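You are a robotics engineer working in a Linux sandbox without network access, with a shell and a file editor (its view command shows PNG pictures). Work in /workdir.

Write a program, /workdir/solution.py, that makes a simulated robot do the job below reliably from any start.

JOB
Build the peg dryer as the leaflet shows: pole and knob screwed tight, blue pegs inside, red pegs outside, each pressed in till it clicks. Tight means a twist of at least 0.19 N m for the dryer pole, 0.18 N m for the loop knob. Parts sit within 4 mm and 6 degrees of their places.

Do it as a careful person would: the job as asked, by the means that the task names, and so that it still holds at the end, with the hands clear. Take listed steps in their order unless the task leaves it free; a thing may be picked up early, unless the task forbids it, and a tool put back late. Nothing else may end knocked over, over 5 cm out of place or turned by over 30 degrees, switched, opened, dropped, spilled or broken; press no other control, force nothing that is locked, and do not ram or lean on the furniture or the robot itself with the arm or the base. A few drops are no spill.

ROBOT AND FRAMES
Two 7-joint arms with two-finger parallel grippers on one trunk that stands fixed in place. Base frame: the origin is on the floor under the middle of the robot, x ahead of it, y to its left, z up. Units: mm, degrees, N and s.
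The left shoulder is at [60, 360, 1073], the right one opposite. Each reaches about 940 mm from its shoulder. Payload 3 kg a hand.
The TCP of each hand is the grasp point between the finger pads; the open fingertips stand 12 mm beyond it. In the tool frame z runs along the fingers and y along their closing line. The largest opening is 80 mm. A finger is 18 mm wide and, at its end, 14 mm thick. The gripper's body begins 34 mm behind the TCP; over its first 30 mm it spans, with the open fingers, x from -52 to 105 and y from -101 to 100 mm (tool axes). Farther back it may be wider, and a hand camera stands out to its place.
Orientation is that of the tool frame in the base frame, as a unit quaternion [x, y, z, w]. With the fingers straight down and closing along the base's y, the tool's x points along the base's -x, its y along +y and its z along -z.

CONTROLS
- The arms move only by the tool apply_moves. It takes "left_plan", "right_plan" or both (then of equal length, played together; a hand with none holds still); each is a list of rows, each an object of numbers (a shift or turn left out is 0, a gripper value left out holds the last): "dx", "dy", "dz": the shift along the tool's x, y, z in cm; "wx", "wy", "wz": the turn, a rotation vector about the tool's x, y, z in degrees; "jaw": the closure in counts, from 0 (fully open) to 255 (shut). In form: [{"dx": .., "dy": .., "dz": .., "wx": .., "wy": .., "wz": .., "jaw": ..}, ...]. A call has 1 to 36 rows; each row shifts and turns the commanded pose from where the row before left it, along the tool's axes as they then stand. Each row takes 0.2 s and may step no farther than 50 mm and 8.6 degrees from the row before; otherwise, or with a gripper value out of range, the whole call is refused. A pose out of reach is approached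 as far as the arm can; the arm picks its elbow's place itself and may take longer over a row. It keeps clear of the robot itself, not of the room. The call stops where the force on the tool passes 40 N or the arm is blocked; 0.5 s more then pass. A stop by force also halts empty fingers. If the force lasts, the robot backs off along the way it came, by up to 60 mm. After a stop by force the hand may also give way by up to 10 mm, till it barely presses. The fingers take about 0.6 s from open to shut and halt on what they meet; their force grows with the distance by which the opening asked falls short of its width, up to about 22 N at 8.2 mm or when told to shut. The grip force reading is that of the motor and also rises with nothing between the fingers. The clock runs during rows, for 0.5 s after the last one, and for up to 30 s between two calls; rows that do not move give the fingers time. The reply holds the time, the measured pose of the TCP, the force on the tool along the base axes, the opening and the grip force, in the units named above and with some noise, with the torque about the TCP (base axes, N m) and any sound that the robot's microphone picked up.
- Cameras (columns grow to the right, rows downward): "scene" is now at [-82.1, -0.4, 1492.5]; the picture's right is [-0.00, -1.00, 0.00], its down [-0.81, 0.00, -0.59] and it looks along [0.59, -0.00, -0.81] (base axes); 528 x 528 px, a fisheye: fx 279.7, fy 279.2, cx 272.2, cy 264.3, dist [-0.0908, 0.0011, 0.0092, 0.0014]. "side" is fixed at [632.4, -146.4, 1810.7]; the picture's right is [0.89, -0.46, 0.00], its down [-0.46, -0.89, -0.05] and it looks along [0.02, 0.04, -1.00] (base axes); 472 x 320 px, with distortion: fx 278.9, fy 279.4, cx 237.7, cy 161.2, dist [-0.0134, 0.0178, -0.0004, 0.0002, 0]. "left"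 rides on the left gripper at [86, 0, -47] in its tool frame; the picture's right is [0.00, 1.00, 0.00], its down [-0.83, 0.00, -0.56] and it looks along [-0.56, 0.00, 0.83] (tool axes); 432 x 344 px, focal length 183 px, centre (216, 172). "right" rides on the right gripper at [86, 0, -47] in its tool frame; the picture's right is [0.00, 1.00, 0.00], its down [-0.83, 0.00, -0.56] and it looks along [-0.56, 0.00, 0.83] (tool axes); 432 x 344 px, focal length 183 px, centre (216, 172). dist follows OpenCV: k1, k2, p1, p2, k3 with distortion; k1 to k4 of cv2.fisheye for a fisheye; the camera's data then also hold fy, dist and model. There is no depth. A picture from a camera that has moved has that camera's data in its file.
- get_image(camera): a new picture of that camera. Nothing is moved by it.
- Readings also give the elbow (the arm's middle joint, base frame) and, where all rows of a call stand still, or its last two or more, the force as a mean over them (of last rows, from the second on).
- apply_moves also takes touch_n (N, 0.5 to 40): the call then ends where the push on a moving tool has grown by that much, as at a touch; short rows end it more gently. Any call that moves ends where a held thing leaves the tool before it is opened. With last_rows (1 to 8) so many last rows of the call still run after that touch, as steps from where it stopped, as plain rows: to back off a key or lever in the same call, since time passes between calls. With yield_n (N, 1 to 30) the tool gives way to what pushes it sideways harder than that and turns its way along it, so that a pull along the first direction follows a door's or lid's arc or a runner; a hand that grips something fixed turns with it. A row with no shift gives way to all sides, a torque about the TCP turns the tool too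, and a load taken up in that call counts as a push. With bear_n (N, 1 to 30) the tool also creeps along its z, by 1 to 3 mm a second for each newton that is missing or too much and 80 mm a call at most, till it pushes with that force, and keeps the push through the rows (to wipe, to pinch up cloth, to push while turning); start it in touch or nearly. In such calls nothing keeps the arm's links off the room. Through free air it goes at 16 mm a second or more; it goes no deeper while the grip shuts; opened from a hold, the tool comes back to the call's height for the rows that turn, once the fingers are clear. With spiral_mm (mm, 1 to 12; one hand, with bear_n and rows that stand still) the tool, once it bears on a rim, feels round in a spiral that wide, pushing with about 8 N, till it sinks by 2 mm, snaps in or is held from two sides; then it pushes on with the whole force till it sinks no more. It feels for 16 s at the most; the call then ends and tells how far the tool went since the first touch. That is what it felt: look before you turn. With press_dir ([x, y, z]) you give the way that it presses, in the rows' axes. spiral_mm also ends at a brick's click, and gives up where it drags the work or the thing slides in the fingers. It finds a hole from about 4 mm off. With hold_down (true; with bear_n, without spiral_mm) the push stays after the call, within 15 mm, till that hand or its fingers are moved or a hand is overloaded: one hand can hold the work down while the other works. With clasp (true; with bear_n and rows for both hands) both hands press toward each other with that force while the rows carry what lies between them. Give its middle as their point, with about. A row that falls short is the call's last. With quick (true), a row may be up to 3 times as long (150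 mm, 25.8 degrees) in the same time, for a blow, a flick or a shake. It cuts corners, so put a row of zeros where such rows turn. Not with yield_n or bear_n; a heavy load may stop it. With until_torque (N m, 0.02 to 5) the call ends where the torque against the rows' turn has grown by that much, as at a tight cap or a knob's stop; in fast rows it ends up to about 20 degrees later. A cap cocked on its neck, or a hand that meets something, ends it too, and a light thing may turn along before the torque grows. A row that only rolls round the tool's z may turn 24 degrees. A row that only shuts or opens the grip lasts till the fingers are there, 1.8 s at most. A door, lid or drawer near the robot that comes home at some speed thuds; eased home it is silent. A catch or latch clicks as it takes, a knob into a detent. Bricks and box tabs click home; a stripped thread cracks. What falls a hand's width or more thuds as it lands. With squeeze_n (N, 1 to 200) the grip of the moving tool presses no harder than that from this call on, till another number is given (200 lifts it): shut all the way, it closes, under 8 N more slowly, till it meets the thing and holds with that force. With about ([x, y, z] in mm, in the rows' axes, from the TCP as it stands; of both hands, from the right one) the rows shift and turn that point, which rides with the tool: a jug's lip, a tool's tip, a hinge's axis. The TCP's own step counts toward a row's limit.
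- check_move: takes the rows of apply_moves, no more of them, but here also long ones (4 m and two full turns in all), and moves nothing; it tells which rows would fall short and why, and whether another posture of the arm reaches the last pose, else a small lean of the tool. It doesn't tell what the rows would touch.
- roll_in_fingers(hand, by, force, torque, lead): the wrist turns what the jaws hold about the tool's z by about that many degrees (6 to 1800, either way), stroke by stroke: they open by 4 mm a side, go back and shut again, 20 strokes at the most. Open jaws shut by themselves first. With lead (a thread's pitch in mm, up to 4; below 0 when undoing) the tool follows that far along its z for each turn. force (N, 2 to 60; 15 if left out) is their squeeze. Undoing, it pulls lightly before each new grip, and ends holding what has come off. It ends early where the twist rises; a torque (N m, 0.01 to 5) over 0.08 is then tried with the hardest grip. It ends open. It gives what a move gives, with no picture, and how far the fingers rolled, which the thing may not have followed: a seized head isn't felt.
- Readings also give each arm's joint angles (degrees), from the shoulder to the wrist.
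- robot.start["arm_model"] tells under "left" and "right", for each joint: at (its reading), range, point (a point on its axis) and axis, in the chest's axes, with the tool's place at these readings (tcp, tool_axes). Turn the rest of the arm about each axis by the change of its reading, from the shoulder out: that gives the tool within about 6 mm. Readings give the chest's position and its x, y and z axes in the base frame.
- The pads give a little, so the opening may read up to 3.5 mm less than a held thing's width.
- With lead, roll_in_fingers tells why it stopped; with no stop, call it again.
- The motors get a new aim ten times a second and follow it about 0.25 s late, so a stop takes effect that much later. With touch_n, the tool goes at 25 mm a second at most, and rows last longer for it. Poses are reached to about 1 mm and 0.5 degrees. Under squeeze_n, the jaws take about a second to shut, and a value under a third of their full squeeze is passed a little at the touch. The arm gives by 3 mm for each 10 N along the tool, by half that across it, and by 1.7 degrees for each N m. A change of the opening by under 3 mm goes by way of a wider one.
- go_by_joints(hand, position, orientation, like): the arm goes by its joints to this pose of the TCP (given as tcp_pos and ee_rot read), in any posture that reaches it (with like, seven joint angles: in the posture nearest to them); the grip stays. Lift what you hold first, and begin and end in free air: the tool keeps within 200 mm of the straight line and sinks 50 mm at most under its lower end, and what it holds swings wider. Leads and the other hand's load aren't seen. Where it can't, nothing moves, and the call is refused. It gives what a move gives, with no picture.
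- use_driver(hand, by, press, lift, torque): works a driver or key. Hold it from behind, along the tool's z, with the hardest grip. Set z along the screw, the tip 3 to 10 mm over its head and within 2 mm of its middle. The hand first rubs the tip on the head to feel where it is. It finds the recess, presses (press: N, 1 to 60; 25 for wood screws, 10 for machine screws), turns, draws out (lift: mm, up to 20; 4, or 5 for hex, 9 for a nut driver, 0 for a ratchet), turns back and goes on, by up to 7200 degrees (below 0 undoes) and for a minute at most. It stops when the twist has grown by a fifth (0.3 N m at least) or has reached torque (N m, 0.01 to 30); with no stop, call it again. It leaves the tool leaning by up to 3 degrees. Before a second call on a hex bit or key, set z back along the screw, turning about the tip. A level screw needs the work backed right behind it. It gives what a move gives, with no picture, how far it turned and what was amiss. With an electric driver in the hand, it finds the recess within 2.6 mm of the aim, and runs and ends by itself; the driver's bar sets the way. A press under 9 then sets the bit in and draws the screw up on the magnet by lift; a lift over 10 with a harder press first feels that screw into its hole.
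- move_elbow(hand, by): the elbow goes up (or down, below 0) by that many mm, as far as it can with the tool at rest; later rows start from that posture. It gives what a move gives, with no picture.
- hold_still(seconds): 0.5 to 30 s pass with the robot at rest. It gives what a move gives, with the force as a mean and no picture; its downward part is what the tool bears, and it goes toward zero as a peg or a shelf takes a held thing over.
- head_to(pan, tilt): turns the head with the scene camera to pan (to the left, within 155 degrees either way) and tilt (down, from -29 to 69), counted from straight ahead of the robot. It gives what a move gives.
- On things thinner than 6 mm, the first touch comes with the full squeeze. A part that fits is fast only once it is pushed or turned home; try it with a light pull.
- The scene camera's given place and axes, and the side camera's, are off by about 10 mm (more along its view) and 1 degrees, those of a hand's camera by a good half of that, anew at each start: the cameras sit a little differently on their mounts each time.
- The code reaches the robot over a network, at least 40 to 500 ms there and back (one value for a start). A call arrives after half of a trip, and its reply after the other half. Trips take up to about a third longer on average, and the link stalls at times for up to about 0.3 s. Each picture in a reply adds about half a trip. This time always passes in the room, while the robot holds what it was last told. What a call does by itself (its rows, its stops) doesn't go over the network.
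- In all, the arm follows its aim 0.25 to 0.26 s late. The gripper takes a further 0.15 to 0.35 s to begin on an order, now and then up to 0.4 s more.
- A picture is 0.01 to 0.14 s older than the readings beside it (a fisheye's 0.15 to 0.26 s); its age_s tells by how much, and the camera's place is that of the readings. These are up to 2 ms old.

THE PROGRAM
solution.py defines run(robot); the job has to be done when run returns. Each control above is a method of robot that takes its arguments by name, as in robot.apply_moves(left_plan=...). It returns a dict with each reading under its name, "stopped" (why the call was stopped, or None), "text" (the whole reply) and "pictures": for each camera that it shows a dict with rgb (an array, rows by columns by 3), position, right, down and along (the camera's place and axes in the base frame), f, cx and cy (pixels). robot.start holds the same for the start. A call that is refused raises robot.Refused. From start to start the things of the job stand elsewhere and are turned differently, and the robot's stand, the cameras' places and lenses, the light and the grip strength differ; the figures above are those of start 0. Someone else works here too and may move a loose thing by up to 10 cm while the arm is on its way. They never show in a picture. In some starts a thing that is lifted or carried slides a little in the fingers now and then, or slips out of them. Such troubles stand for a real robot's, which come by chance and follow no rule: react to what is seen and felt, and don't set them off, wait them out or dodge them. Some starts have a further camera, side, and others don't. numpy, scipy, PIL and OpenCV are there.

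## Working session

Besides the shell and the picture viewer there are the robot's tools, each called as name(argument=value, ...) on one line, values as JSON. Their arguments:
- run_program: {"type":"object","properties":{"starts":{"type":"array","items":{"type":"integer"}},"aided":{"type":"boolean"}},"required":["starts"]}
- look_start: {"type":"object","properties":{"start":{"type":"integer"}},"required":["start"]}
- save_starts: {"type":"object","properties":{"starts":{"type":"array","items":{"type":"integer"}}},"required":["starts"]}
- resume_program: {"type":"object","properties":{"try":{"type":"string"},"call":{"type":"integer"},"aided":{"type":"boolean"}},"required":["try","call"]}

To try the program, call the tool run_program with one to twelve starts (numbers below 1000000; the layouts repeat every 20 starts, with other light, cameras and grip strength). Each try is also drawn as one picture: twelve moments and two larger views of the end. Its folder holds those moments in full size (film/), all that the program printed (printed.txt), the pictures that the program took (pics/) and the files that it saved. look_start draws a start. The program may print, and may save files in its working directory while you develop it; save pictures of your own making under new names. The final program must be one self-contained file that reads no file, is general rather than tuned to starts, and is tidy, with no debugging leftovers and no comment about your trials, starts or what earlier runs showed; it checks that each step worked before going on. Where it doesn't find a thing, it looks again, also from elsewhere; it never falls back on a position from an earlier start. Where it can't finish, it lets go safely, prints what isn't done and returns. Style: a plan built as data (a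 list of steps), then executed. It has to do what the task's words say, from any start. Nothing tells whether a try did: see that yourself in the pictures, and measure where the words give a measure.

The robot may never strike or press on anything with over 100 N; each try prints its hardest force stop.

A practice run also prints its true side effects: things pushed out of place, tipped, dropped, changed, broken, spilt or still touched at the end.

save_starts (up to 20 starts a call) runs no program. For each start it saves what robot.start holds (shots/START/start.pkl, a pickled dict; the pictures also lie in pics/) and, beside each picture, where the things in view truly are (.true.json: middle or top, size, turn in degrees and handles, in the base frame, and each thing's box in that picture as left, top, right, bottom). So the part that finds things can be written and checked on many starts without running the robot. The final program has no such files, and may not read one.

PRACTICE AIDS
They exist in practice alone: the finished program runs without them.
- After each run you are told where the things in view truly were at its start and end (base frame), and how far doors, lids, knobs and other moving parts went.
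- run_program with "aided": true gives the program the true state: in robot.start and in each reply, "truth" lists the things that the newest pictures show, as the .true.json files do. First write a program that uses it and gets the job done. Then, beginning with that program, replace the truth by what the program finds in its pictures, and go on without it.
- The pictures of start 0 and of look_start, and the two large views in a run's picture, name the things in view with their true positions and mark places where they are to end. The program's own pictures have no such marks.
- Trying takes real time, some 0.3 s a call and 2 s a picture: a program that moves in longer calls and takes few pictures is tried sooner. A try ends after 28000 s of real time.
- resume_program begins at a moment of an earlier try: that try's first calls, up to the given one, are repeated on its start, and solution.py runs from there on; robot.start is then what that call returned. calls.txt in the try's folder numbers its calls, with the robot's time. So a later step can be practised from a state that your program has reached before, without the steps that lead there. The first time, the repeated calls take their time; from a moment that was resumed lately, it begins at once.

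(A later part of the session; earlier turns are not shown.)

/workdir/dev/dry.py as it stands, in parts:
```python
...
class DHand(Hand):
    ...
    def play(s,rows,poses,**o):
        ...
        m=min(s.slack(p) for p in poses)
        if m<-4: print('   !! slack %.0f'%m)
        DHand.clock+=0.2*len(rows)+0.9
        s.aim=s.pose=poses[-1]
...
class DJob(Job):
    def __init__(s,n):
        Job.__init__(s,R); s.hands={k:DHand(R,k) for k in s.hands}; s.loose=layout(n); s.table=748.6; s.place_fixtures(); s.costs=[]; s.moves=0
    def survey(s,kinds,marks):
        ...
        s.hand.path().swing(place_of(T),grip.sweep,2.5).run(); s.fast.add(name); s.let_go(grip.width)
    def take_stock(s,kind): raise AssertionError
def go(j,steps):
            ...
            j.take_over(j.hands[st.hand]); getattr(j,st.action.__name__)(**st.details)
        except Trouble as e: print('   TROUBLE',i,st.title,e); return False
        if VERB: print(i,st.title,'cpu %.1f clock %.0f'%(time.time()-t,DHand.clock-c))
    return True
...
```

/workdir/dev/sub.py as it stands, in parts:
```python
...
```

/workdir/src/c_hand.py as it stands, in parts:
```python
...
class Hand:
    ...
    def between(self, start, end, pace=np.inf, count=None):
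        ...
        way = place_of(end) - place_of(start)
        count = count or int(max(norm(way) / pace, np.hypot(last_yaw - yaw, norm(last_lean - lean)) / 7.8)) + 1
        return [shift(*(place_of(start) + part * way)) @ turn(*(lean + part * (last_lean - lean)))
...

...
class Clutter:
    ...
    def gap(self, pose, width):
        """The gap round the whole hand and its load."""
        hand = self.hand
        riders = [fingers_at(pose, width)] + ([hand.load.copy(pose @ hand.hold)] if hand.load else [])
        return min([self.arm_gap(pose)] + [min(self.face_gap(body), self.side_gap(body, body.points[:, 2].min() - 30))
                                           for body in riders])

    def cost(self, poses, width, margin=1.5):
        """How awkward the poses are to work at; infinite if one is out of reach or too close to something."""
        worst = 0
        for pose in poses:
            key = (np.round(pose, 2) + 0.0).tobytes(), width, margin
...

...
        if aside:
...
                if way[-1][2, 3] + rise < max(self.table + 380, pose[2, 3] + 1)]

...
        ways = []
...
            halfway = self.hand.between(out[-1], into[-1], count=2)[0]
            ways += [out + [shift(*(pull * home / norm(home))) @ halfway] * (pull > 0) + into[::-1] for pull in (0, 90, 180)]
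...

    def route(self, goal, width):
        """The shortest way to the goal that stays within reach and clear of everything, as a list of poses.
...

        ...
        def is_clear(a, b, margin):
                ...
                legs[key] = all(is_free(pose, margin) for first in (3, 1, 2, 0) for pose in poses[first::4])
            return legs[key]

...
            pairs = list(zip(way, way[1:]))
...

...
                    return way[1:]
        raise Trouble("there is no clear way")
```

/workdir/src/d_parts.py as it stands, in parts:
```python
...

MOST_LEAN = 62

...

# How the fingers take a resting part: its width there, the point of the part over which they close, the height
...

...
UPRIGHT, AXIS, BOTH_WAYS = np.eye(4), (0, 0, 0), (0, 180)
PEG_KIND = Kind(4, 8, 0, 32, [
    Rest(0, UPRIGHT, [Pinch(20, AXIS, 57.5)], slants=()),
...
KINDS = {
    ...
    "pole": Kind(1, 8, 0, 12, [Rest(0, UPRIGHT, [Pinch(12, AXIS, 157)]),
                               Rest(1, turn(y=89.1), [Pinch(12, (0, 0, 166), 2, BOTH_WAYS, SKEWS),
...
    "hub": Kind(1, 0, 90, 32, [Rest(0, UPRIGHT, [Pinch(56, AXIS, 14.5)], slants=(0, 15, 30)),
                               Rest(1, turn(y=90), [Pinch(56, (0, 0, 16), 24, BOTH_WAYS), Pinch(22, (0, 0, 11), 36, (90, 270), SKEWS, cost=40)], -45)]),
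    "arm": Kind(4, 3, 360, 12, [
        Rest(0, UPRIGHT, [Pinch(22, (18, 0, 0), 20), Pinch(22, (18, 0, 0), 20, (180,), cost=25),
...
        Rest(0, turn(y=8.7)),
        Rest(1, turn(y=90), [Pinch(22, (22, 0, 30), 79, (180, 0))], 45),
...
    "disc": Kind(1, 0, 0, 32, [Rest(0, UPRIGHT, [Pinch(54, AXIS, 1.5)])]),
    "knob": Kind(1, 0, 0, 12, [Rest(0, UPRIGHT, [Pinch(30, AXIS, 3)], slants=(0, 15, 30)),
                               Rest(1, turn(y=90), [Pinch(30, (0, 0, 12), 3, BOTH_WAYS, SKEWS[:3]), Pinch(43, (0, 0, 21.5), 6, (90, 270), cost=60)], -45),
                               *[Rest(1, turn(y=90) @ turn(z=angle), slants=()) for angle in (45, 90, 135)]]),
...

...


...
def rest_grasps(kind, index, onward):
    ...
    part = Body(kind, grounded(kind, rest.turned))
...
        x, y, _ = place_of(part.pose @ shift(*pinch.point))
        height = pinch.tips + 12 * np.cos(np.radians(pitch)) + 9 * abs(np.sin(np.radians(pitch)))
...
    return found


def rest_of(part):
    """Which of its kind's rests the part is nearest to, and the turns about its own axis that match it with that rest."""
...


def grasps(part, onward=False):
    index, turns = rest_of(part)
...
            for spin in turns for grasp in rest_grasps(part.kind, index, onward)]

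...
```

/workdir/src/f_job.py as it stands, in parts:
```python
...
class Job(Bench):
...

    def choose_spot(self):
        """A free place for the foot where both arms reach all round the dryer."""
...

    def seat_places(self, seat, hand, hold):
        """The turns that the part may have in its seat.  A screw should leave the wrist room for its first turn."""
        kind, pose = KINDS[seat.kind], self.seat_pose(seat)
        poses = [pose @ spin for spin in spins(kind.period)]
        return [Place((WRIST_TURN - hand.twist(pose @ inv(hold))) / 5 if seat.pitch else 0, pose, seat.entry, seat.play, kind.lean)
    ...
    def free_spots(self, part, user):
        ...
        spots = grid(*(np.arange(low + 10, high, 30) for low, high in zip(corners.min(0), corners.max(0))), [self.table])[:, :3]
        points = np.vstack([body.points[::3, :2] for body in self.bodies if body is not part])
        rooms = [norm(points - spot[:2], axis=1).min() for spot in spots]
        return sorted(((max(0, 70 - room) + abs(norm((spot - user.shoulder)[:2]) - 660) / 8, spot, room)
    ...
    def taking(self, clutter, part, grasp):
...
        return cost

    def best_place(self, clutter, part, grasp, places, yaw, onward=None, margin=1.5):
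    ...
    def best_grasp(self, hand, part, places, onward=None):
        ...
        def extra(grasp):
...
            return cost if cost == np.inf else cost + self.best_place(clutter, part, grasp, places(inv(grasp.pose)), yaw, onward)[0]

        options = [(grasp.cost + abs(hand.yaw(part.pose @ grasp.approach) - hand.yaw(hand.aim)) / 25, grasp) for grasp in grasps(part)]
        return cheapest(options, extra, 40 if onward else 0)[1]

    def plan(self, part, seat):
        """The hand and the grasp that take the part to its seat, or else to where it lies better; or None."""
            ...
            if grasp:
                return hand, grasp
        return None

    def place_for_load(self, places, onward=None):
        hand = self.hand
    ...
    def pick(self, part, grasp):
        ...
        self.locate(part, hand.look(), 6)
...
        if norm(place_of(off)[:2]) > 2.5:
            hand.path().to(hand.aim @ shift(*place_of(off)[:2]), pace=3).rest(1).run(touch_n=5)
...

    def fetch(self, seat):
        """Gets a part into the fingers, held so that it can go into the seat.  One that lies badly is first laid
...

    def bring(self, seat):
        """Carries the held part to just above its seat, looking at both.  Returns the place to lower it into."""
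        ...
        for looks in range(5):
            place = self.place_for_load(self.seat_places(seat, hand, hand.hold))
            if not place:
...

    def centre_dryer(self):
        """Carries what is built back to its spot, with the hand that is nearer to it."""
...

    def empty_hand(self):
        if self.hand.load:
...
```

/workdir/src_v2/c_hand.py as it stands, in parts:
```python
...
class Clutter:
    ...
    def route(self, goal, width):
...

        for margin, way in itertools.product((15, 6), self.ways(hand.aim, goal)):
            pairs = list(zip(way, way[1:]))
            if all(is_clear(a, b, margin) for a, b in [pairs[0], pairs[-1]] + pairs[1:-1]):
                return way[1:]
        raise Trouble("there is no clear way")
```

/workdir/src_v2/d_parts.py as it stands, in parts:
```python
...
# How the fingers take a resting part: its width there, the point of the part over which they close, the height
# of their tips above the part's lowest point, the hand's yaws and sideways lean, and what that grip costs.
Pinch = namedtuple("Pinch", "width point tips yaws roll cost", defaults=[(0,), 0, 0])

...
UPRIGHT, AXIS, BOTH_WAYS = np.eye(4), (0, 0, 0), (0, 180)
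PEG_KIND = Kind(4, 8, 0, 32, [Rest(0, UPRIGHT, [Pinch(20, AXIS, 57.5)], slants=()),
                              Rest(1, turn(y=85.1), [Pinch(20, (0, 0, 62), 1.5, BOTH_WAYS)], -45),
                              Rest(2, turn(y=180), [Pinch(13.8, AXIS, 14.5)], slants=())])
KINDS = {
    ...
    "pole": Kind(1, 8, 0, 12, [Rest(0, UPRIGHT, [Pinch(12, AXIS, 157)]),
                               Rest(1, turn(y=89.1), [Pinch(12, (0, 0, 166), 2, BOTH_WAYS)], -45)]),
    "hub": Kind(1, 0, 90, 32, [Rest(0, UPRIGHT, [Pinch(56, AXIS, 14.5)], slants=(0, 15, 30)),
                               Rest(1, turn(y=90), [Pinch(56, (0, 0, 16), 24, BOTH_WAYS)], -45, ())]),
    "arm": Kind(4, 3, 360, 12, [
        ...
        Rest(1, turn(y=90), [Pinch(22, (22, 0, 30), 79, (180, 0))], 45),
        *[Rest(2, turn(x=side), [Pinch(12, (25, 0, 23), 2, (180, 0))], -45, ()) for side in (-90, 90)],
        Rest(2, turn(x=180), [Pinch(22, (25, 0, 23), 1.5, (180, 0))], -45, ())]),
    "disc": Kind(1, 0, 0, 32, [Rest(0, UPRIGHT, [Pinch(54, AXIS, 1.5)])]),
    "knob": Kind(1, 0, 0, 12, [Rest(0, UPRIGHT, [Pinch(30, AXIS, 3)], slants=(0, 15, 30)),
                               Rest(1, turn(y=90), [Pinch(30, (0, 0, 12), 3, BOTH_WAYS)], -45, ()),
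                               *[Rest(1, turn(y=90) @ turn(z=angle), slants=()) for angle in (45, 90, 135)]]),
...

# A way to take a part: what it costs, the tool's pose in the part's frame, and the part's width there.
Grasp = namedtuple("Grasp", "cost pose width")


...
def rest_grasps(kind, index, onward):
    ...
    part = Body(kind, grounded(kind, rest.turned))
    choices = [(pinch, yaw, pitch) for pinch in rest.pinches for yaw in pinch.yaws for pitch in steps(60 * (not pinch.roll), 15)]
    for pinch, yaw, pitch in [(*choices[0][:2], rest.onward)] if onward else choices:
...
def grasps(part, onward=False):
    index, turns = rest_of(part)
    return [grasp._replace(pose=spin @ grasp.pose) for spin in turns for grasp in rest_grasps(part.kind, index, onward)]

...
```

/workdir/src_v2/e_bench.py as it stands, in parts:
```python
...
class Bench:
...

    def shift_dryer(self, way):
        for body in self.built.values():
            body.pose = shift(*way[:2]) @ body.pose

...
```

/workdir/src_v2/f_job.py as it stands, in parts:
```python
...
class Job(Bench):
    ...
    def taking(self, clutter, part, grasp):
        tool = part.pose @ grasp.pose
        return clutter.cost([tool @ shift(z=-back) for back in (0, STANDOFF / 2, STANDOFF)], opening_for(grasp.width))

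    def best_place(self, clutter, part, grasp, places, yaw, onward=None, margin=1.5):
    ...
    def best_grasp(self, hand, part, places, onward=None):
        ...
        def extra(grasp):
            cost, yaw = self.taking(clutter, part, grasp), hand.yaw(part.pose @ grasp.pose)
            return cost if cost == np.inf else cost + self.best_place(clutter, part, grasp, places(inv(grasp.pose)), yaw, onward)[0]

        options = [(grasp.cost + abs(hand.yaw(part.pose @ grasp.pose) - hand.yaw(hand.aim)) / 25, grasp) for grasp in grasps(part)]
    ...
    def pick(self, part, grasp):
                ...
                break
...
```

```bash
cd /workdir; grep -c "sightings = \[seen for seen in sightings if seen\]" src/b_vision.py; cp -r src src_v2; python - <<'E'
exec(open('dev/sub.py').read())
# --- parts: skewed pinches
sub('d','''MOST_LEAN = 62
''','''MOST_LEAN = 62

# By how much the fingers may be askew to a part that they will turn straight as they shut.
SKEWS = (0, -25, 25, -50, 50)
''')
sub('d','''PEG_KIND = Kind(4, 8, 0, 32, [Rest(0, UPRIGHT, [Pinch(20, AXIS, 57.5)], slants=()),
                              Rest(1, turn(y=85.1), [Pinch(20, (0, 0, 62), 1.5, BOTH_WAYS)], -45),
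                              Rest(2, turn(y=180), [Pinch(13.8, AXIS, 14.5)], slants=())])''',
'''PEG_KIND = Kind(4, 8, 0, 32, [
    Rest(0, UPRIGHT, [Pinch(20, AXIS, 57.5)], slants=()),
    Rest(1, turn(y=85.1), [Pinch(20, (0, 0, 62), 1.5, BOTH_WAYS), Pinch(12.5, (0, 0, 33), 1.5, BOTH_WAYS, SKEWS, cost=30),
                           Pinch(66, (0, 0, 33), 1, (90, 270), cost=60)], -45),
    Rest(2, turn(y=180), [Pinch(12, AXIS, 42)], -45, ())])''')
sub('d','''# of their tips above the part's lowest point, the hand's yaws and sideways lean, and what that grip costs.
Pinch = namedtuple("Pinch", "width point tips yaws roll cost", defaults=[(0,), 0, 0])''',
'''# of their tips above the part's lowest point, the hand's yaws, skews and sideways lean, and what that grip costs.
Pinch = namedtuple("Pinch", "width point tips yaws skews roll cost", defaults=[(0,), (0,), 0, 0])''')
sub('d','''[Pinch(12, (0, 0, 166), 2, BOTH_WAYS)], -45)]),''','''[Pinch(12, (0, 0, 166), 2, BOTH_WAYS, SKEWS),
                                                      *[Pinch(22, (0, 0, z), 4, BOTH_WAYS, SKEWS, cost=40) for z in (35, 85)]], -45)]),''')
sub('d','''[Pinch(56, (0, 0, 16), 24, BOTH_WAYS)], -45, ())]),''','''[Pinch(56, (0, 0, 16), 24, BOTH_WAYS), Pinch(22, (0, 0, 11), 36, (90, 270), SKEWS, cost=40)], -45)]),''')
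sub('d','''        Rest(0, UPRIGHT, [Pinch(22, (18, 0, 0), 20), Pinch(22, (18, 0, 0), 20, (180,), cost=25),
                          *[Pinch(24.5, (50, 0, 0), 15, BOTH_WAYS, roll, 40) for roll in (-16, 16)]], slants=()),''',
'''        Rest(0, UPRIGHT, [Pinch(22, (18, 0, 0), 20), Pinch(22, (18, 0, 0), 20, (180,), cost=25),
                          *[Pinch(24.5, (50, 0, 0), 15, BOTH_WAYS, roll=roll, cost=40) for roll in (-16, 16)],
                          *[Pinch(22, (x, 0, 0), 20, BOTH_WAYS, SKEWS, cost=60) for x in (18, 78)]], slants=()),''')
sub('d','''        *[Rest(2, turn(x=side), [Pinch(12, (25, 0, 23), 2, (180, 0))], -45, ()) for side in (-90, 90)],
        Rest(2, turn(x=180), [Pinch(22, (25, 0, 23), 1.5, (180, 0))], -45, ())]),''',
'''        *[Rest(2, turn(x=side), [Pinch(12, (x, 0, 23), 2, (180, 0), SKEWS) for x in (25, 78)], -45) for side in (-90, 90)],
        Rest(2, turn(x=180), [Pinch(22, (x, 0, 23), 1.5, (180, 0), SKEWS) for x in (25, 78)], -45)]),''')
sub('d','''[Pinch(30, (0, 0, 12), 3, BOTH_WAYS)], -45, ()),''','''[Pinch(30, (0, 0, 12), 3, BOTH_WAYS, SKEWS[:3]), Pinch(43, (0, 0, 21.5), 6, (90, 270), cost=60)], -45),''')
sub('d','''# A way to take a part: what it costs, the tool's pose in the part's frame, and the part's width there.
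Grasp = namedtuple("Grasp", "cost pose width")
''','''# A way to take a part: what it costs, the tool's pose in the part's frame once the fingers are shut and before,
# and how far apart they are then and before.
Grasp = namedtuple("Grasp", "cost pose approach width opening")
''')
s=open('src/d_parts.py').read()
a=s.index('    choices = [(pinch, yaw, pitch)'); b=s.index('def rest_of')
s=s[:a]+'''    choices = [(pinch, *choice) for pinch in rest.pinches
               for choice in itertools.product(pinch.yaws, pinch.skews, steps(60 * (not pinch.roll), 15))]
    for pinch, yaw, skew, pitch in [(*choices[0][:3], rest.onward)] if onward else choices:
        x, y, _ = place_of(part.pose @ shift(*pinch.point))
        height = pinch.tips + 12 * np.cos(np.radians(pitch)) + 9 * abs(np.sin(np.radians(pitch)))
        tool, approach = (shift(x, y, height) @ turn(x=pinch.roll) @ down(yaw + angle, pitch) for angle in (0, skew))
        opening = opening_for((pinch.width + 24 * abs(np.sin(np.radians(skew)))) / np.cos(np.radians(skew)))
        if part.clearance([palm_at(tool), palm_at(approach), fingers_at(approach, max(pinch.width + 6, opening - 10))]) > 1:
            awkward = abs(pitch - rest.onward) * (0.8 if pitch >= rest.onward else 1.2) + 2 * abs(skew)
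            found.append(Grasp(pinch.cost + awkward, inv(part.pose) @ tool, inv(part.pose) @ approach, pinch.width, opening))
    return found


'''+s[b:]
s=s.replace('''    return [grasp._replace(pose=spin @ grasp.pose) for spin in turns for grasp in rest_grasps(part.kind, index, onward)]''',
'''    return [grasp._replace(pose=spin @ grasp.pose, approach=spin @ grasp.approach)
            for spin in turns for grasp in rest_grasps(part.kind, index, onward)]''')
open('src/d_parts.py','w').write(s)

sub('f','''        tool = part.pose @ grasp.pose
        return clutter.cost([tool @ shift(z=-back) for back in (0, STANDOFF / 2, STANDOFF)], opening_for(grasp.width))
''','''        tool = part.pose @ grasp.approach
        cost = clutter.cost([tool @ shift(z=-back) for back in (0, STANDOFF / 2, STANDOFF)], grasp.opening)
        if cost < np.inf and not np.allclose(grasp.pose, grasp.approach):
            return cost if part.copy(shift(z=3) @ tool @ inv(grasp.pose)).clearance(clutter.bodies) > 0 else np.inf
        return cost
''')
sub('f','''            cost, yaw = self.taking(clutter, part, grasp), hand.yaw(part.pose @ grasp.pose)''','''            cost, yaw = self.taking(clutter, part, grasp), hand.yaw(part.pose @ grasp.approach)''')
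sub('f','''abs(hand.yaw(part.pose @ grasp.pose) - hand.yaw(hand.aim)) / 25, grasp)''','''abs(hand.yaw(part.pose @ grasp.approach) - hand.yaw(hand.aim)) / 25, grasp)''')
sub('f','''        hand, opening = self.hand, opening_for(grasp.width)
        for reach in (15, 6):
            self.travel(part.pose @ grasp.pose @ shift(z=-STANDOFF), opening)
            if self.locate(part, hand.look(), reach) < 3:
                break
        self.reach_in(part.pose @ grasp.pose, part.kind)
        self.locate(part, hand.look(), 6)
        off = inv(hand.pose) @ part.pose @ grasp.pose
''','''        hand = self.hand
        for reach in (15, 6):
            self.travel(part.pose @ grasp.approach @ shift(z=-STANDOFF), grasp.opening)
            if self.locate(part, hand.look(), reach) < 3:
                break
        self.reach_in(part.pose @ grasp.approach, part.kind)
        self.locate(part, hand.look(), 6)
        off = inv(hand.pose) @ part.pose @ grasp.approach
''')
sub('f','''            off = inv(hand.pose) @ part.pose @ grasp.pose
        start''','''            off = inv(hand.pose) @ part.pose @ grasp.approach
        start''')
# --- router
s=open('src/c_hand.py').read()
a=s.index('    def ways(self'); b=s.index('    def route(self')
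s=s[:a]+'''    def exits(self, pose, aside):
        """Simple ways from the pose into free air: back along the fingers or that far aside, then up."""
        starts = [[pose], [pose, pose @ shift(z=-80)]] if lean_of(pose) > 20 else [[pose]]
        if aside:
            raised = shift(z=12) @ pose
            starts += [[pose, raised, shift(*place_of(spin @ shift(aside))) @ raised] for spin in spins(45)]
        return [way + [shift(z=rise) @ way[-1]] * (rise > 0) for way in starts for rise in (10, *range(0, 300, 30 + aside // 3))
                if way[-1][2, 3] + rise < max(self.table + 380, pose[2, 3] + 1)]

    def ways(self, outs, ins):
        """The ways that join an exit to an entrance, straight or with a swerve towards the shoulder; shortest first."""
        home = (self.hand.shoulder - place_of(ins[0][0])) * [1, 1, 0]
        ways = []
        for out, into in itertools.product(outs, ins):
            halfway = self.hand.between(out[-1], into[-1], count=2)[0]
            ways += [out + [shift(*(pull * home / norm(home))) @ halfway] * (pull > 0) + into[::-1] for pull in (0, 90, 180)]
        return sorted(ways, key=lambda way: sum(norm(place_of(b) - place_of(a)) for a, b in zip(way, way[1:])))

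'''+s[b:]
s=s.replace('''        for margin, way in itertools.product((15, 6), self.ways(hand.aim, goal)):
            pairs = list(zip(way, way[1:]))
            if all(is_clear(a, b, margin) for a, b in [pairs[0], pairs[-1]] + pairs[1:-1]):
                return way[1:]
''','''        for margin, aside in ((15, 0), (6, 0), (6, 60), (6, 120)):
            exits = [[way for way in self.exits(pose, aside) if not aside or is_open(way, margin)] for pose in (hand.aim, goal)]
            for way in self.ways(*exits) if all(exits) else ():
                if is_open(way, margin):
                    return way[1:]
''').replace('''            return legs[key]

''','''            return legs[key]

        def is_open(way, margin):
            pairs = list(zip(way, way[1:]))
            return all(is_clear(a, b, margin) for a, b in pairs[:1] + pairs[:0:-1])

''')
open('src/c_hand.py','w').write(s)
E
sed -i 's/t=part.pose@grasp.pose; say(.pick./t=part.pose@grasp.approach; say("pick"/' dev/dry.py
python - <<'E'
exec(open('/workdir/dev/off.py').read())
for k in KINDS:
    t=time.time(); print(k,[len(rest_grasps(k,i,False)) for i,r in enumerate(KINDS[k].rests) if r.pinches],[len(rest_grasps(k,i,True)) for i,r in enumerate(KINDS[k].rests) if r.pinches],'%.1fs'%(time.time()-t))
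E
```

```text
2
foot [6] [1] 0.0s
dish [14] [1] 0.1s
pole [9, 64] [1, 1] 1.2s
hub [9, 108] [1, 1] 0.4s
arm [137, 10, 77, 77, 123] [1, 1, 1, 1, 1] 1.9s
disc [9] [1] 0.0s
knob [9, 72] [1, 1] 0.3s
blue peg [9, 71, 9] [1, 1, 1] 0.3s
red peg [9, 71, 9] [1, 1, 1] 0.3s
```

```bash
cd /workdir; python - <<'E'
exec(open('dev/sub.py').read())
s=open('src/f_job.py').read()
a=s.index('    def choose_spot'); b=s.index('    def seat_places')
s=s[:a]+'''    def room_for_foot(self, spots):
        """How near the foot's middle would be to other things at each of the spots.  What lies on the foot goes along."""
        things = [body for body in self.loose + self.fixtures if body.kind != "foot" and not self.on_foot(body)]
        points = np.vstack([body.points[:, :2] for body in things])
        return np.array([norm(points - spot, axis=1).min() for spot in spots])

    def choose_spot(self):
        """A free place for the foot where both arms reach all round the dryer."""
        spots = WORK_SPOT + grid(np.arange(0, 60, 5), steps(80, 5))[:, :2]
        self.spot = spots[np.argmin(norm(spots - WORK_SPOT, axis=1) + 10 * np.maximum(0, 96 - self.room_for_foot(spots)))]

    def spot_away_from(self, part):
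        """A place for the dryer, far from the part, to which a hand can carry it in a straight line."""
        start = self.built["foot"].middle[:2]
        spots = [spot for spot in WORK_SPOT + grid(np.arange(0, 160, 20), steps(180, 20))[:, :2]
                 if min(norm(spot - hand.shoulder[:2]) for hand in self.hands.values()) < 770]
        needed = np.minimum(86, self.room_for_foot([start]) + np.arange(10) - 1)
        return max((spot for spot in [start] + spots if all(self.room_for_foot(np.linspace(start, spot, 10)) > needed)),
                   key=lambda spot: min(280, norm(spot - part.middle[:2])) - norm(spot - start) / 4, default=start)

'''+s[b:]
a=s.index('    def plan(self'); b=s.index('    def place_for_load')
s=s[:a]+'''    def plan_seating(self, part, seat):
        """The hand and the grasp that take the part to its seat, or None."""
        user = self.hand
        grasp = self.best_grasp(user, part, lambda hold: self.seat_places(seat, user, hold))
        return grasp and (user, part, grasp)

    def plan_move(self, part, user):
        """The hand and the grasp that take the part to where it lies better for the user, or None."""
        spots, onward = self.free_spots(part, user), self.clutter(user, part)
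        stages = range(KINDS[part.kind].rests[rest_of(part)[0]].stage + 1)
        for stage, hand in itertools.product(stages, sorted(self.hands.values(), key=lambda hand: hand is not user)):
            grasp = self.best_grasp(hand, part, lambda hold: self.resting_places(part, hold, stage, spots), onward)
            if grasp:
                return hand, part, grasp
        return None

'''+s[b:]
a=s.index('    def fetch(self'); b=s.index('    def bring(self')
s=s[:a]+'''    def move_part(self, part, user):
        """Lays a part where the user can grip it better.  If need be, the dryer is carried out of the way meanwhile.
        Returns whether the part could be got at."""
        plan = self.plan_move(part, user)
        if not plan and self.built:
            self.carry_dryer(self.spot_away_from(part))
            plan = self.plan_move(part, user)
        if plan:
            self.take_over(plan[0])
            self.pick(part, plan[1])
            self.set_down(user)
        self.centre_dryer()
        self.take_over(user)
        return bool(plan)

    def fetch(self, seat):
        """Gets a part into the fingers, held so that it can go into the seat; one that lies badly is first laid
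        down better.  Returns False if a part turns out to be in the seat already."""
        hand = self.hand
        for _ in range(6):
            if hand.load:
                if self.place_for_load(self.seat_places(seat, hand.hold)):
                    return True
                self.set_down(hand)
            if self.missing(seat.kind):
                self.take_stock(seat.kind)
            if not seat.onto:
                self.choose_spot()
            parts = sorted((part for part in self.loose if part.kind == seat.kind),
                           key=lambda part: norm(place_of(part.pose) - place_of(self.seat_pose(seat))))
            if parts and self.sits_in(parts[0], seat):
                self.loose.remove(parts[0])
                self.built[seat.name] = parts[0]
                return False
            for part in parts:
                grasp = self.best_grasp(hand, part, lambda hold: self.seat_places(seat, hold))
                if grasp:
                    self.pick(part, grasp)
                if grasp or self.move_part(part, hand):
                    break
            else:
                raise Trouble("no %s is to be seen where it can be gripped" % seat.kind)
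        raise Trouble("the %s can't be gripped so that it goes in" % seat.kind)

'''+s[b:]
a=s.index('    def plan_seating'); b=s.index('    def plan_move')
s=s[:a]+s[b:]
s=s.replace("return hand, part, grasp","return hand, grasp")
s=s.replace('''    def seat_places(self, seat, hand, hold):''','''    def seat_places(self, seat, hold):''').replace('''        kind, pose = KINDS[seat.kind], self.seat_pose(seat)
        poses''','''        hand, kind, pose = self.hand, KINDS[seat.kind], self.seat_pose(seat)
        poses''').replace("self.seat_places(seat, hand, hand.hold)","self.seat_places(seat, hand.hold)")
a=s.index('    def centre_dryer'); b=s.index('    def empty_hand')
s=s[:a]+'''    def carry_dryer(self, spot):
        """Carries what is built to the spot, just clear of the table, with the hand that reaches best."""
        foot = self.built["foot"]
        ends = np.array([spot, foot.middle[:2]])
        self.take_over(min(self.hands.values(), key=lambda hand: norm(ends - hand.shoulder[:2], axis=1).max()))
        self.study()
        hand, name = self.hand, next(name for name in HANDLES if name in self.built)
        self.clasp(name, HANDLES[name], self.close_in(name, HANDLES[name]), 0)
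        start, way = place_of(hand.pose), spot - foot.middle[:2]
        hand.path().up(9, 2).rest(2).run()
        hand.path().to(shift(*way) @ hand.aim, pace=5).run(touch_n=6)
        hand.path().up(-12, 1.5).run(touch_n=8)
        self.shift_dryer(place_of(hand.pose) - start)
        self.let_go(HANDLES[name].width)
        self.study()

    def astray(self):
        return "foot" in self.built and norm(self.built["foot"].middle[:2] - self.spot) > 25

    def centre_dryer(self):
        if self.astray():
            self.choose_spot()
            self.carry_dryer(self.spot)

    def recover(self, user, afresh):
        """Gets ready to try a step again.  With afresh, a held part is laid down, to be gripped anew."""
        self.back_off()
        if self.hand.load and (afresh or self.astray() or self.hand is not user):
            self.set_down(user)
        self.centre_dryer()
        self.take_over(user)
        if self.built:
            self.study()

'''+s[b:]
s=s.replace('''        points = np.vstack([body.points[::3, :2] for body in self.bodies if body is not part])
''','''        points = np.vstack([body.points[::3, :2] for body in self.bodies if body is not part] + [ring(130, 0)[:, :2] + self.spot])
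        spots = spots[norm(spots[:, :2] - self.spot, axis=1) > 130]
''')
open('src/f_job.py','w').write(s)
sub('e','''    def shift_dryer(self, way):
        for body in self.built.values():
''','''    def on_foot(self, body):
        return "foot" in self.built and norm((body.middle - self.built["foot"].middle)[:2]) < 70

    def shift_dryer(self, way):
        for body in [*filter(self.on_foot, self.loose), *self.built.values()]:
''')
E
cat > dev/drop.py <<'E'
"""recoverability of dropped parts: drop.py kind count [seed] [v]"""
exec(open('/workdir/dev/dry.py').read())
word,count=sys.argv[1],int(sys.argv[2]); seed0=int(sys.argv[3]) if len(sys.argv)>3 else 0
steps_=[(i,s) for i,s in enumerate(PLAN) if s.action is Job.install and word in SEATS[s.details['name']].kind]
snap={}
def state(n):
    if n not in snap:
        j=DJob(n); snap[n]={}
        for i,s in enumerate(PLAN):
            if i>steps_[-1][0]: break
            snap[n][i]=(([b.copy() for b in j.loose],{k:b.copy() for k,b in j.built.items()},set(j.fast),j.spot,{k:h.aim for k,h in j.hands.items()},j.hand and j.hand.side))
            assert go(j,[(i,s)])
    return snap[n]
WEIGHTS={'peg':[.4,.55,.05],'arm':[0,.55,0,.17,.17,.11],'hub':[.8,.2],'knob':[.5,.4,.03,.04,.03],'pole':[.5,.5]}
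res=[]
for seed in range(seed0,seed0+count):
    rng=np.random.default_rng(seed); n=[3,5,6][seed%3]
    VERB=False; i,step=steps_[rng.integers(len(steps_))]; lo,bu,fa,spot,aims,side=state(n)[i]
    j=DJob(n); j.loose=[b.copy() for b in lo]; j.built={k:b.copy() for k,b in bu.items()}; j.fast=set(fa); j.spot=spot; j.hand=j.hands[side]
    for k,h in j.hands.items(): h.aim=h.pose=aims[k]
    seat=SEATS[step.details['name']]; goal=j.seat_pose(seat); goal=moved(goal,SHAPES[seat.kind].middle[None])[0]
    part=min((p for p in j.loose if p.kind==seat.kind),key=lambda p:norm(p.middle-goal)); j.loose.remove(part)
    rests=KINDS[part.kind].rests; f=np.clip(rng.uniform(0,1.3),0,1); ri=rng.choice(len(rests),p=WEIGHTS.get(word,[1]))
    for tries in range(3000):
        xy=part.middle[:2]*(1-f)+goal[:2]*f+rng.normal(size=2)*(20+tries/10)
        b=part.copy(shift(*xy,j.table)@turn(z=rng.uniform(0,360))@grounded(part.kind,rests[ri].turned)@turn(z=rng.uniform(0,360)*(SHAPES[part.kind].period==0)))
        ok=False
        for lev in (0,17.3,20,62.3):
            c=b.copy(shift(z=lev)@b.pose)
            if c.clearance(j.bodies)>0 and (lev==0 or min(o.distance(np.r_[c.middle[:2],j.table+lev-2][None])[0] for o in j.bodies)<0): ok=True; break
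        if ok and xy[0]>585: break
    j.loose.append(c); VERB=len(sys.argv)>4; t=time.time(); desc='seed %d step %d rest %d at %s lev %d r %.0f yaw %.0f'%(seed,i,ri,np.round(c.middle[:2]),lev,norm(c.middle[:2]-spot),np.degrees(np.arctan2(*(c.pose[1::-1,2] if part.kind!='arm' else c.pose[1::-1,0]))))
    rest=[(k,s) for k,s in steps_ if k>=i and SEATS[s.details['name']].kind==part.kind]
    ok=True
    for ks in rest:
        if c in j.loose and ok: ok=go(j,[ks])
    dt=time.time()-t
    if VERB or not ok or j.carries or dt>15: print('OK  ' if ok else 'FAIL',desc,'moves',j.moves,'carries',j.carries,'cpu %.0f'%dt,flush=True)
    res.append(ok)
print(word,sum(res),'of',len(res))
E
python - <<'E'
exec(open('/workdir/dev/sub.py').read())
sub('/workdir/dev/dry.py',"s.costs=[]; s.moves=0","s.costs=[]; s.moves=s.carries=0")
sub('/workdir/dev/dry.py',"    def take_stock(","    def carry_dryer(s,spot): s.carries+=1; say('carry dryer to',spot); Job.carry_dryer(s,spot)\n    def take_stock(")
E
(for k in arm pole hub; do timeout 500 python dev/drop.py $k 30; done > /tmp/d1.txt 2>&1 &) ; for k in peg knob disc; do timeout 280 python dev/drop.py $k 30; done > /tmp/d2.txt 2>&1; cat /tmp/d1.txt /tmp/d2.txt | cut -c1-120
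```

```text
   TROUBLE 13 put arm 4 in there is no clear way
FAIL seed 2 step 13 rest 4 at [728. 158.] lev 0 r 200 yaw -98 moves 1 carries 0 cpu 3
   TROUBLE 13 put arm 4 in no arm is to be seen where it can be gripped
FAIL seed 3 step 13 rest 4 at [785. 125.] lev 0 r 199 yaw 156 moves 0 carries 2 cpu 2
   !! slack -24
   !! slack -24
OK   seed 4 step 12 rest 5 at [748.  74.] lev 0 r 136 yaw 136 moves 4 carries 4 cpu 8
OK   seed 5 step 12 rest 1 at [702.  57.] lev 0 r 97 yaw 138 moves 1 carries 2 cpu 3
   TROUBLE 13 put arm 4 in no arm is to be seen where it can be gripped
FAIL seed 7 step 13 rest 4 at [ 609. -104.] lev 0 r 90 yaw -46 moves 0 carries 2 cpu 6
OK   seed 8 step 12 rest 1 at [712.  54.] lev 0 r 99 yaw 172 moves 1 carries 2 cpu 2
OK   seed 9 step 11 rest 3 at [709. 143.] lev 0 r 180 yaw 157 moves 3 carries 4 cpu 10
OK   seed 10 step 13 rest 4 at [810. 152.] lev 0 r 236 yaw 49 moves 2 carries 2 cpu 6
OK   seed 11 step 10 rest 3 at [712.  44.] lev 0 r 90 yaw -26 moves 2 carries 2 cpu 4
OK   seed 12 step 12 rest 1 at [729.  53.] lev 0 r 108 yaw -26 moves 1 carries 2 cpu 2
   TROUBLE 13 put arm 4 in no arm is to be seen where it can be gripped
FAIL seed 13 step 13 rest 4 at [ 627. -105.] lev 0 r 82 yaw -5 moves 0 carries 2 cpu 5
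Traceback (most recent call last):
  File "/workdir/dev/drop.py", line 36, in <module>
    if c in j.loose and ok: ok=go(j,[ks])
                               ~~^^^^^^^^
  File "<string>", line 63, in go
  File "src", line 1670, in install
  File "src", line 1600, in fetch
  File "src", line 1572, in move_part
  File "src", line 1550, in set_down
  File "src", line 1086, in travel
  File "src", line 768, in run
  File "src", line 768, in <genexpr>
  File "<string>", line 21, in play
AssertionError: {'dx': 0.30745, 'dy': 0.31164, 'dz': -0.58022, 'wx': 2.50258, 'wy': -2.501, 'wz': 7.92081}
OK   seed 21 step 5 rest 1 at [760. -22.] lev 0 r 101 yaw -104 moves 2 carries 1 cpu 3
pole 30 of 30
OK   seed 9 step 9 rest 0 at [771.   8.] lev 0 r 118 yaw 0 moves 1 carries 2 cpu 3
OK   seed 10 step 9 rest 0 at [765.  20.] lev 0 r 116 yaw 0 moves 1 carries 2 cpu 3
   TROUBLE 9 put the hub on no hub is to be seen where it can be gripped
FAIL seed 14 step 9 rest 0 at [ 720. -131.] lev 0 r 118 yaw 0 moves 0 carries 2 cpu 1
   TROUBLE 9 put the hub on no hub is to be seen where it can be gripped
FAIL seed 21 step 9 rest 0 at [767. -37.] lev 0 r 107 yaw 0 moves 0 carries 2 cpu 3
hub 28 of 30
OK   seed 1 step 22 rest 0 at [ 638. -110.] lev 0 r 83 yaw 0 moves 1 carries 2 cpu 3
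   TROUBLE 26 press in the red peg on arm 4 no red peg is to be seen where it can be gripped
FAIL seed 2 step 25 rest 1 at [ 702. -153.] lev 0 r 130 yaw -123 moves 0 carries 4 cpu 6
   TROUBLE 26 press in the red peg on arm 4 no red peg is to be seen where it can be gripped
FAIL seed 4 step 24 rest 2 at [593. -94.] lev 0 r 93 yaw 136 moves 0 carries 6 cpu 37
OK   seed 5 step 24 rest 1 at [599.  68.] lev 0 r 116 yaw -28 moves 1 carries 2 cpu 4
OK   seed 7 step 26 rest 1 at [ 588. -145.] lev 0 r 136 yaw -46 moves 2 carries 2 cpu 5
OK   seed 11 step 20 rest 1 at [595. -96.] lev 0 r 93 yaw -26 moves 1 carries 2 cpu 4
OK   seed 12 step 23 rest 0 at [780. -52.] lev 0 r 122 yaw 0 moves 1 carries 2 cpu 6
OK   seed 13 step 26 rest 1 at [ 607. -109.] lev 0 r 96 yaw -19 moves 2 carries 2 cpu 5
OK   seed 14 step 20 rest 1 at [ 592. -130.] lev 0 r 121 yaw -95 moves 1 carries 2 cpu 4
OK   seed 17 step 24 rest 1 at [ 592. -185.] lev 0 r 169 yaw 6 moves 1 carries 2 cpu 3
   TROUBLE 23 press in the red peg on arm 1 there is no clear way
FAIL seed 19 step 23 rest 0 at [753. -71.] lev 0 r 102 yaw 0 moves 0 carries 0 cpu 6
OK   seed 21 step 21 rest 1 at [ 727. -119.] lev 0 r 111 yaw 177 moves 3 carries 2 cpu 7
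OK   seed 28 step 24 rest 1 at [588.  11.] lev 0 r 83 yaw -121 moves 1 carries 2 cpu 3
peg 27 of 30
   TROUBLE 15 start the knob on its thread there is no clear way
FAIL seed 1 step 15 rest 3 at [638.  97.] lev 0 r 129 yaw -162 moves 0 carries 0 cpu 6
   TROUBLE 15 start the knob on its thread no knob is to be seen where it can be gripped
FAIL seed 4 step 15 rest 1 at [ 686. -122.] lev 0 r 96 yaw 1 moves 0 carries 2 cpu 3
   TROUBLE 15 start the knob on its thread there is no clear way
FAIL seed 5 step 15 rest 1 at [ 631. -142.] lev 0 r 116 yaw -55 moves 1 carries 1 cpu 13
OK   seed 7 step 15 rest 1 at [648.  68.] lev 0 r 99 yaw -26 moves 2 carries 2 cpu 4
   TROUBLE 15 start the knob on its thread there is no clear way
FAIL seed 13 step 15 rest 1 at [624.  98.] lev 0 r 133 yaw -159 moves 0 carries 0 cpu 5
   TROUBLE 15 start the knob on its thread there is no clear way
FAIL seed 17 step 15 rest 0 at [761.  23.] lev 0 r 114 yaw 0 moves 1 carries 2 cpu 6
   TROUBLE 15 start the knob on its thread there is no clear way
FAIL seed 18 step 15 rest 1 at [660. 113.] lev 0 r 143 yaw -11 moves 0 carries 0 cpu 7
   TROUBLE 15 start the knob on its thread no knob is to be seen where it can be gripped
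FAIL seed 21 step 15 rest 1 at [760. -21.] lev 0 r 101 yaw -104 moves 0 carries 2 cpu 2
   TROUBLE 15 start the knob on its thread there is no clear way
FAIL seed 23 step 15 rest 1 at [676.  61.] lev 0 r 92 yaw -14 moves 0 carries 0 cpu 5
OK   seed 27 step 15 rest 0 at [693.  74.] lev 0 r 110 yaw 0 moves 1 carries 2 cpu 3
OK   seed 28 step 15 rest 1 at [740.  19.] lev 0 r 94 yaw -54 moves 1 carries 2 cpu 4
knob 22 of 30
OK   seed 1 step 14 rest 0 at [676.  76.] lev 0 r 107 yaw 0 moves 0 carries 0 cpu 21
OK   seed 4 step 14 rest 0 at [750.  28.] lev 0 r 108 yaw 0 moves 1 carries 2 cpu 3
   TROUBLE 14 lay the disc on no disc is to be seen where it can be gripped
FAIL seed 5 step 14 rest 0 at [ 631. -142.] lev 0 r 116 yaw 0 moves 0 carries 2 cpu 3
OK   seed 6 step 14 rest 0 at [664.  76.] lev 0 r 106 yaw 0 moves 0 carries 0 cpu 16
   TROUBLE 14 lay the disc on there is no clear way
FAIL seed 7 step 14 rest 0 at [667.  75.] lev 0 r 105 yaw 0 moves 0 carries 0 cpu 3
OK   seed 9 step 14 rest 0 at [771.   8.] lev 0 r 118 yaw 0 moves 1 carries 2 cpu 2
OK   seed 10 step 14 rest 0 at [765.  20.] lev 0 r 116 yaw 0 moves 1 carries 2 cpu 4
   TROUBLE 14 lay the disc on no disc is to be seen where it can be gripped
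FAIL seed 14 step 14 rest 0 at [ 720. -131.] lev 0 r 118 yaw 0 moves 0 carries 2 cpu 3
OK   seed 17 step 14 rest 0 at [761.  23.] lev 0 r 114 yaw 0 moves 1 carries 2 cpu 3
   TROUBLE 14 lay the disc on no disc is to be seen where it can be gripped
FAIL seed 21 step 14 rest 0 at [ 735. -102.] lev 0 r 104 yaw 0 moves 0 carries 2 cpu 3
OK   seed 23 step 14 rest 0 at [758.  32.] lev 0 r 116 yaw 0 moves 1 carries 2 cpu 2
OK   seed 27 step 14 rest 0 at [718.  55.] lev 0 r 103 yaw 0 moves 1 carries 2 cpu 2
   TROUBLE 14 lay the disc on no disc is to be seen where it can be gripped
FAIL seed 28 step 14 rest 0 at [ 718. -128.] lev 0 r 114 yaw 0 moves 0 carries 2 cpu 3
disc 25 of 30
```

```bash
cd /workdir; python - <<'E'
exec(open('dev/sub.py').read())
sub('c',"np.hypot(last_yaw - yaw, norm(last_lean - lean)) / 7.8)","(abs(last_yaw - yaw) + norm(last_lean - lean)) / 8.2)")
sub('/workdir/dev/dry.py',"if m<-4: print('   !! slack %.0f'%m)","if m<-4:\n            p=min(poses,key=s.slack); f=s.wrist(p)-s.shoulder; import traceback; print('   !! slack %.0f'%m,np.round(place_of(p)),'stretch %.0f twist %.0f wrist %.0f'%(norm(f),s.twist(p),angle_between(f,p[:3,2])),[x.name for x in traceback.extract_stack()[-6:-3]])")
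sub('/workdir/dev/dry.py',"except Trouble as e: print('   TROUBLE',i,st.title,e); return False","except Trouble as e:\n            import traceback; print('   TROUBLE',i,st.title,e,[x.name for x in traceback.extract_tb(e.__traceback__)][-4:]); return False")
E
for a in "arm 1 2" "arm 1 3" "arm 1 4" "knob 1 1" "knob 1 5" "knob 1 17" "disc 1 7" "peg 1 19" "peg 1 2" "hub 1 21"; do echo "== $a"; python dev/drop.py $a v 2>&1 | grep -v "^[0-9]" | cut -c1-170; done
```

```text
== arm 1 2
      pick left arm [728. 158. 760.] tilt 90 lean 30 twist 133 slack 23 cost 12+3 lift 30
      set down left arm [633. 155. 820.] tilt 90 -> 90 lean 60
   TROUBLE 13 put arm 4 in there is no clear way ['look_round', 'photograph', 'travel', 'route']
FAIL seed 2 step 13 rest 4 at [728. 158.] lev 0 r 200 yaw -98 moves 1 carries 0 cpu 3
arm 0 of 1
== arm 1 3
      carry dryer to [ 660. -110.]
      carry dryer to [660. -30.]
   TROUBLE 13 put arm 4 in no arm is to be seen where it can be gripped ['go', 'install', 'fetch']
FAIL seed 3 step 13 rest 4 at [785. 125.] lev 0 r 199 yaw 156 moves 0 carries 2 cpu 3
arm 0 of 1
== arm 1 4
      carry dryer to [ 800. -190.]
      pick left arm [748.  74. 763.] tilt 180 lean 15 twist 24 slack 19 cost 24+5 lift 10
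      set down left arm [816. 114. 773.] tilt 180 -> 180 lean 15
      close-ups 3
      carry dryer to [660. -30.]
      carry dryer to [ 660. -110.]
      pick left arm [816. 114. 763.] tilt 180 lean 45 twist -76 slack 20 cost 0+14 lift 10
      set down left arm [696. 144. 820.] tilt 90 -> 90 lean 45
   !! slack -24 [734. 167. 892.] stretch 737 twist -96 wrist 125 ['move_part', 'set_down', 'let_go']
   !! slack -24 [734. 167. 892.] stretch 737 twist -96 wrist 125 ['look_round', 'photograph', 'travel']
      close-ups 4
      carry dryer to [660. -30.]
      pick left arm [696. 144. 810.] tilt 90 lean 15 twist 98 slack 41 cost 36+2 lift 10
      set down left arm [756. 144. 820.] tilt 90 -> 90 lean 15
      close-ups 4
      pick left arm [756. 144. 810.] tilt 90 lean 45 twist -8 slack 19 cost 0+0 lift 10
      set down left arm [766. 248. 776.] tilt 0 -> 0 lean 45
      close-ups 4
      pick left arm [766. 248. 766.] tilt 0 lean 0 twist -38 slack 47 cost 0+0 lift 10
      seat: lean 0 twist 138 slack 18 cost 2
OK   seed 4 step 12 rest 5 at [748.  74.] lev 0 r 136 yaw 136 moves 4 carries 4 cpu 7
arm 1 of 1
== knob 1 1
      pick left knob [638.  97. 764.] tilt 90 lean 30 twist -115 slack 7 cost 62+28 lift 10
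   TROUBLE 15 start the knob on its thread there is no clear way ['pick', 'pick', 'travel', 'route']
FAIL seed 1 step 15 rest 3 at [638.  97.] lev 0 r 129 yaw -162 moves 0 carries 0 cpu 5
knob 0 of 1
== knob 1 5
      carry dryer to [700. 130.]
      pick left knob [ 631. -142.  764.] tilt 90 lean 30 twist -151 slack 5 cost 12+8 lift 10
      set down left knob [633. 305. 774.] tilt 90 -> 90 lean 30
   TROUBLE 15 start the knob on its thread there is no clear way ['look_round', 'photograph', 'travel', 'route']
FAIL seed 5 step 15 rest 1 at [ 631. -142.] lev 0 r 116 yaw -55 moves 1 carries 1 cpu 12
knob 0 of 1
== knob 1 17
      carry dryer to [ 800. -190.]
      pick left knob [761.  23. 770.] tilt 0 lean 0 twist 74 slack 16 cost 0+2 lift 10
      set down left knob [753. 155. 780.] tilt 0 -> 0 lean 0
      close-ups 4
      carry dryer to [660. -30.]
      pick left knob [753. 155. 770.] tilt 0 lean 15 twist 63 slack 28 cost 12+23 lift 10
   TROUBLE 15 start the knob on its thread there is no clear way ['pick', 'pick', 'travel', 'route']
FAIL seed 17 step 15 rest 0 at [761.  23.] lev 0 r 114 yaw 0 moves 1 carries 2 cpu 5
knob 0 of 1
== disc 1 7
      pick left disc [667.  75. 753.] tilt 0 lean 30 twist 123 slack 33 cost 36+9 lift 20
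   TROUBLE 14 lay the disc on there is no clear way ['install', 'bring', 'travel', 'route']
FAIL seed 7 step 14 rest 0 at [667.  75.] lev 0 r 105 yaw 0 moves 0 carries 0 cpu 3
disc 0 of 1
== peg 1 19
      pick right red peg [753. -71. 782.] tilt 0 lean 45 twist 48 slack 48 cost 36+22 lift 10
   TROUBLE 23 press in the red peg on arm 1 there is no clear way ['move_part', 'set_down', 'travel', 'route']
FAIL seed 19 step 23 rest 0 at [753. -71.] lev 0 r 102 yaw 0 moves 0 carries 0 cpu 6
peg 0 of 1
== peg 1 2
      carry dryer to [660. 130.]
      carry dryer to [660. -30.]
      pick right red peg [ 669. -353.  789.] tilt 0 lean 15 twist -45 slack 32 cost 12+0 lift 70
      seat: lean 15 twist -62 slack 47 cost 0
      carry dryer to [660. 130.]
      carry dryer to [660. -30.]
   TROUBLE 26 press in the red peg on arm 4 no red peg is to be seen where it can be gripped ['go', 'install', 'fetch']
FAIL seed 2 step 25 rest 1 at [ 702. -153.] lev 0 r 130 yaw -123 moves 0 carries 4 cpu 5
peg 0 of 1
== hub 1 21
      carry dryer to [660.  90.]
      carry dryer to [660.  40.]
   TROUBLE 9 put the hub on no hub is to be seen where it can be gripped ['go', 'install', 'fetch']
FAIL seed 21 step 9 rest 0 at [767. -37.] lev 0 r 107 yaw 0 moves 0 carries 2 cpu 3
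hub 0 of 1
```

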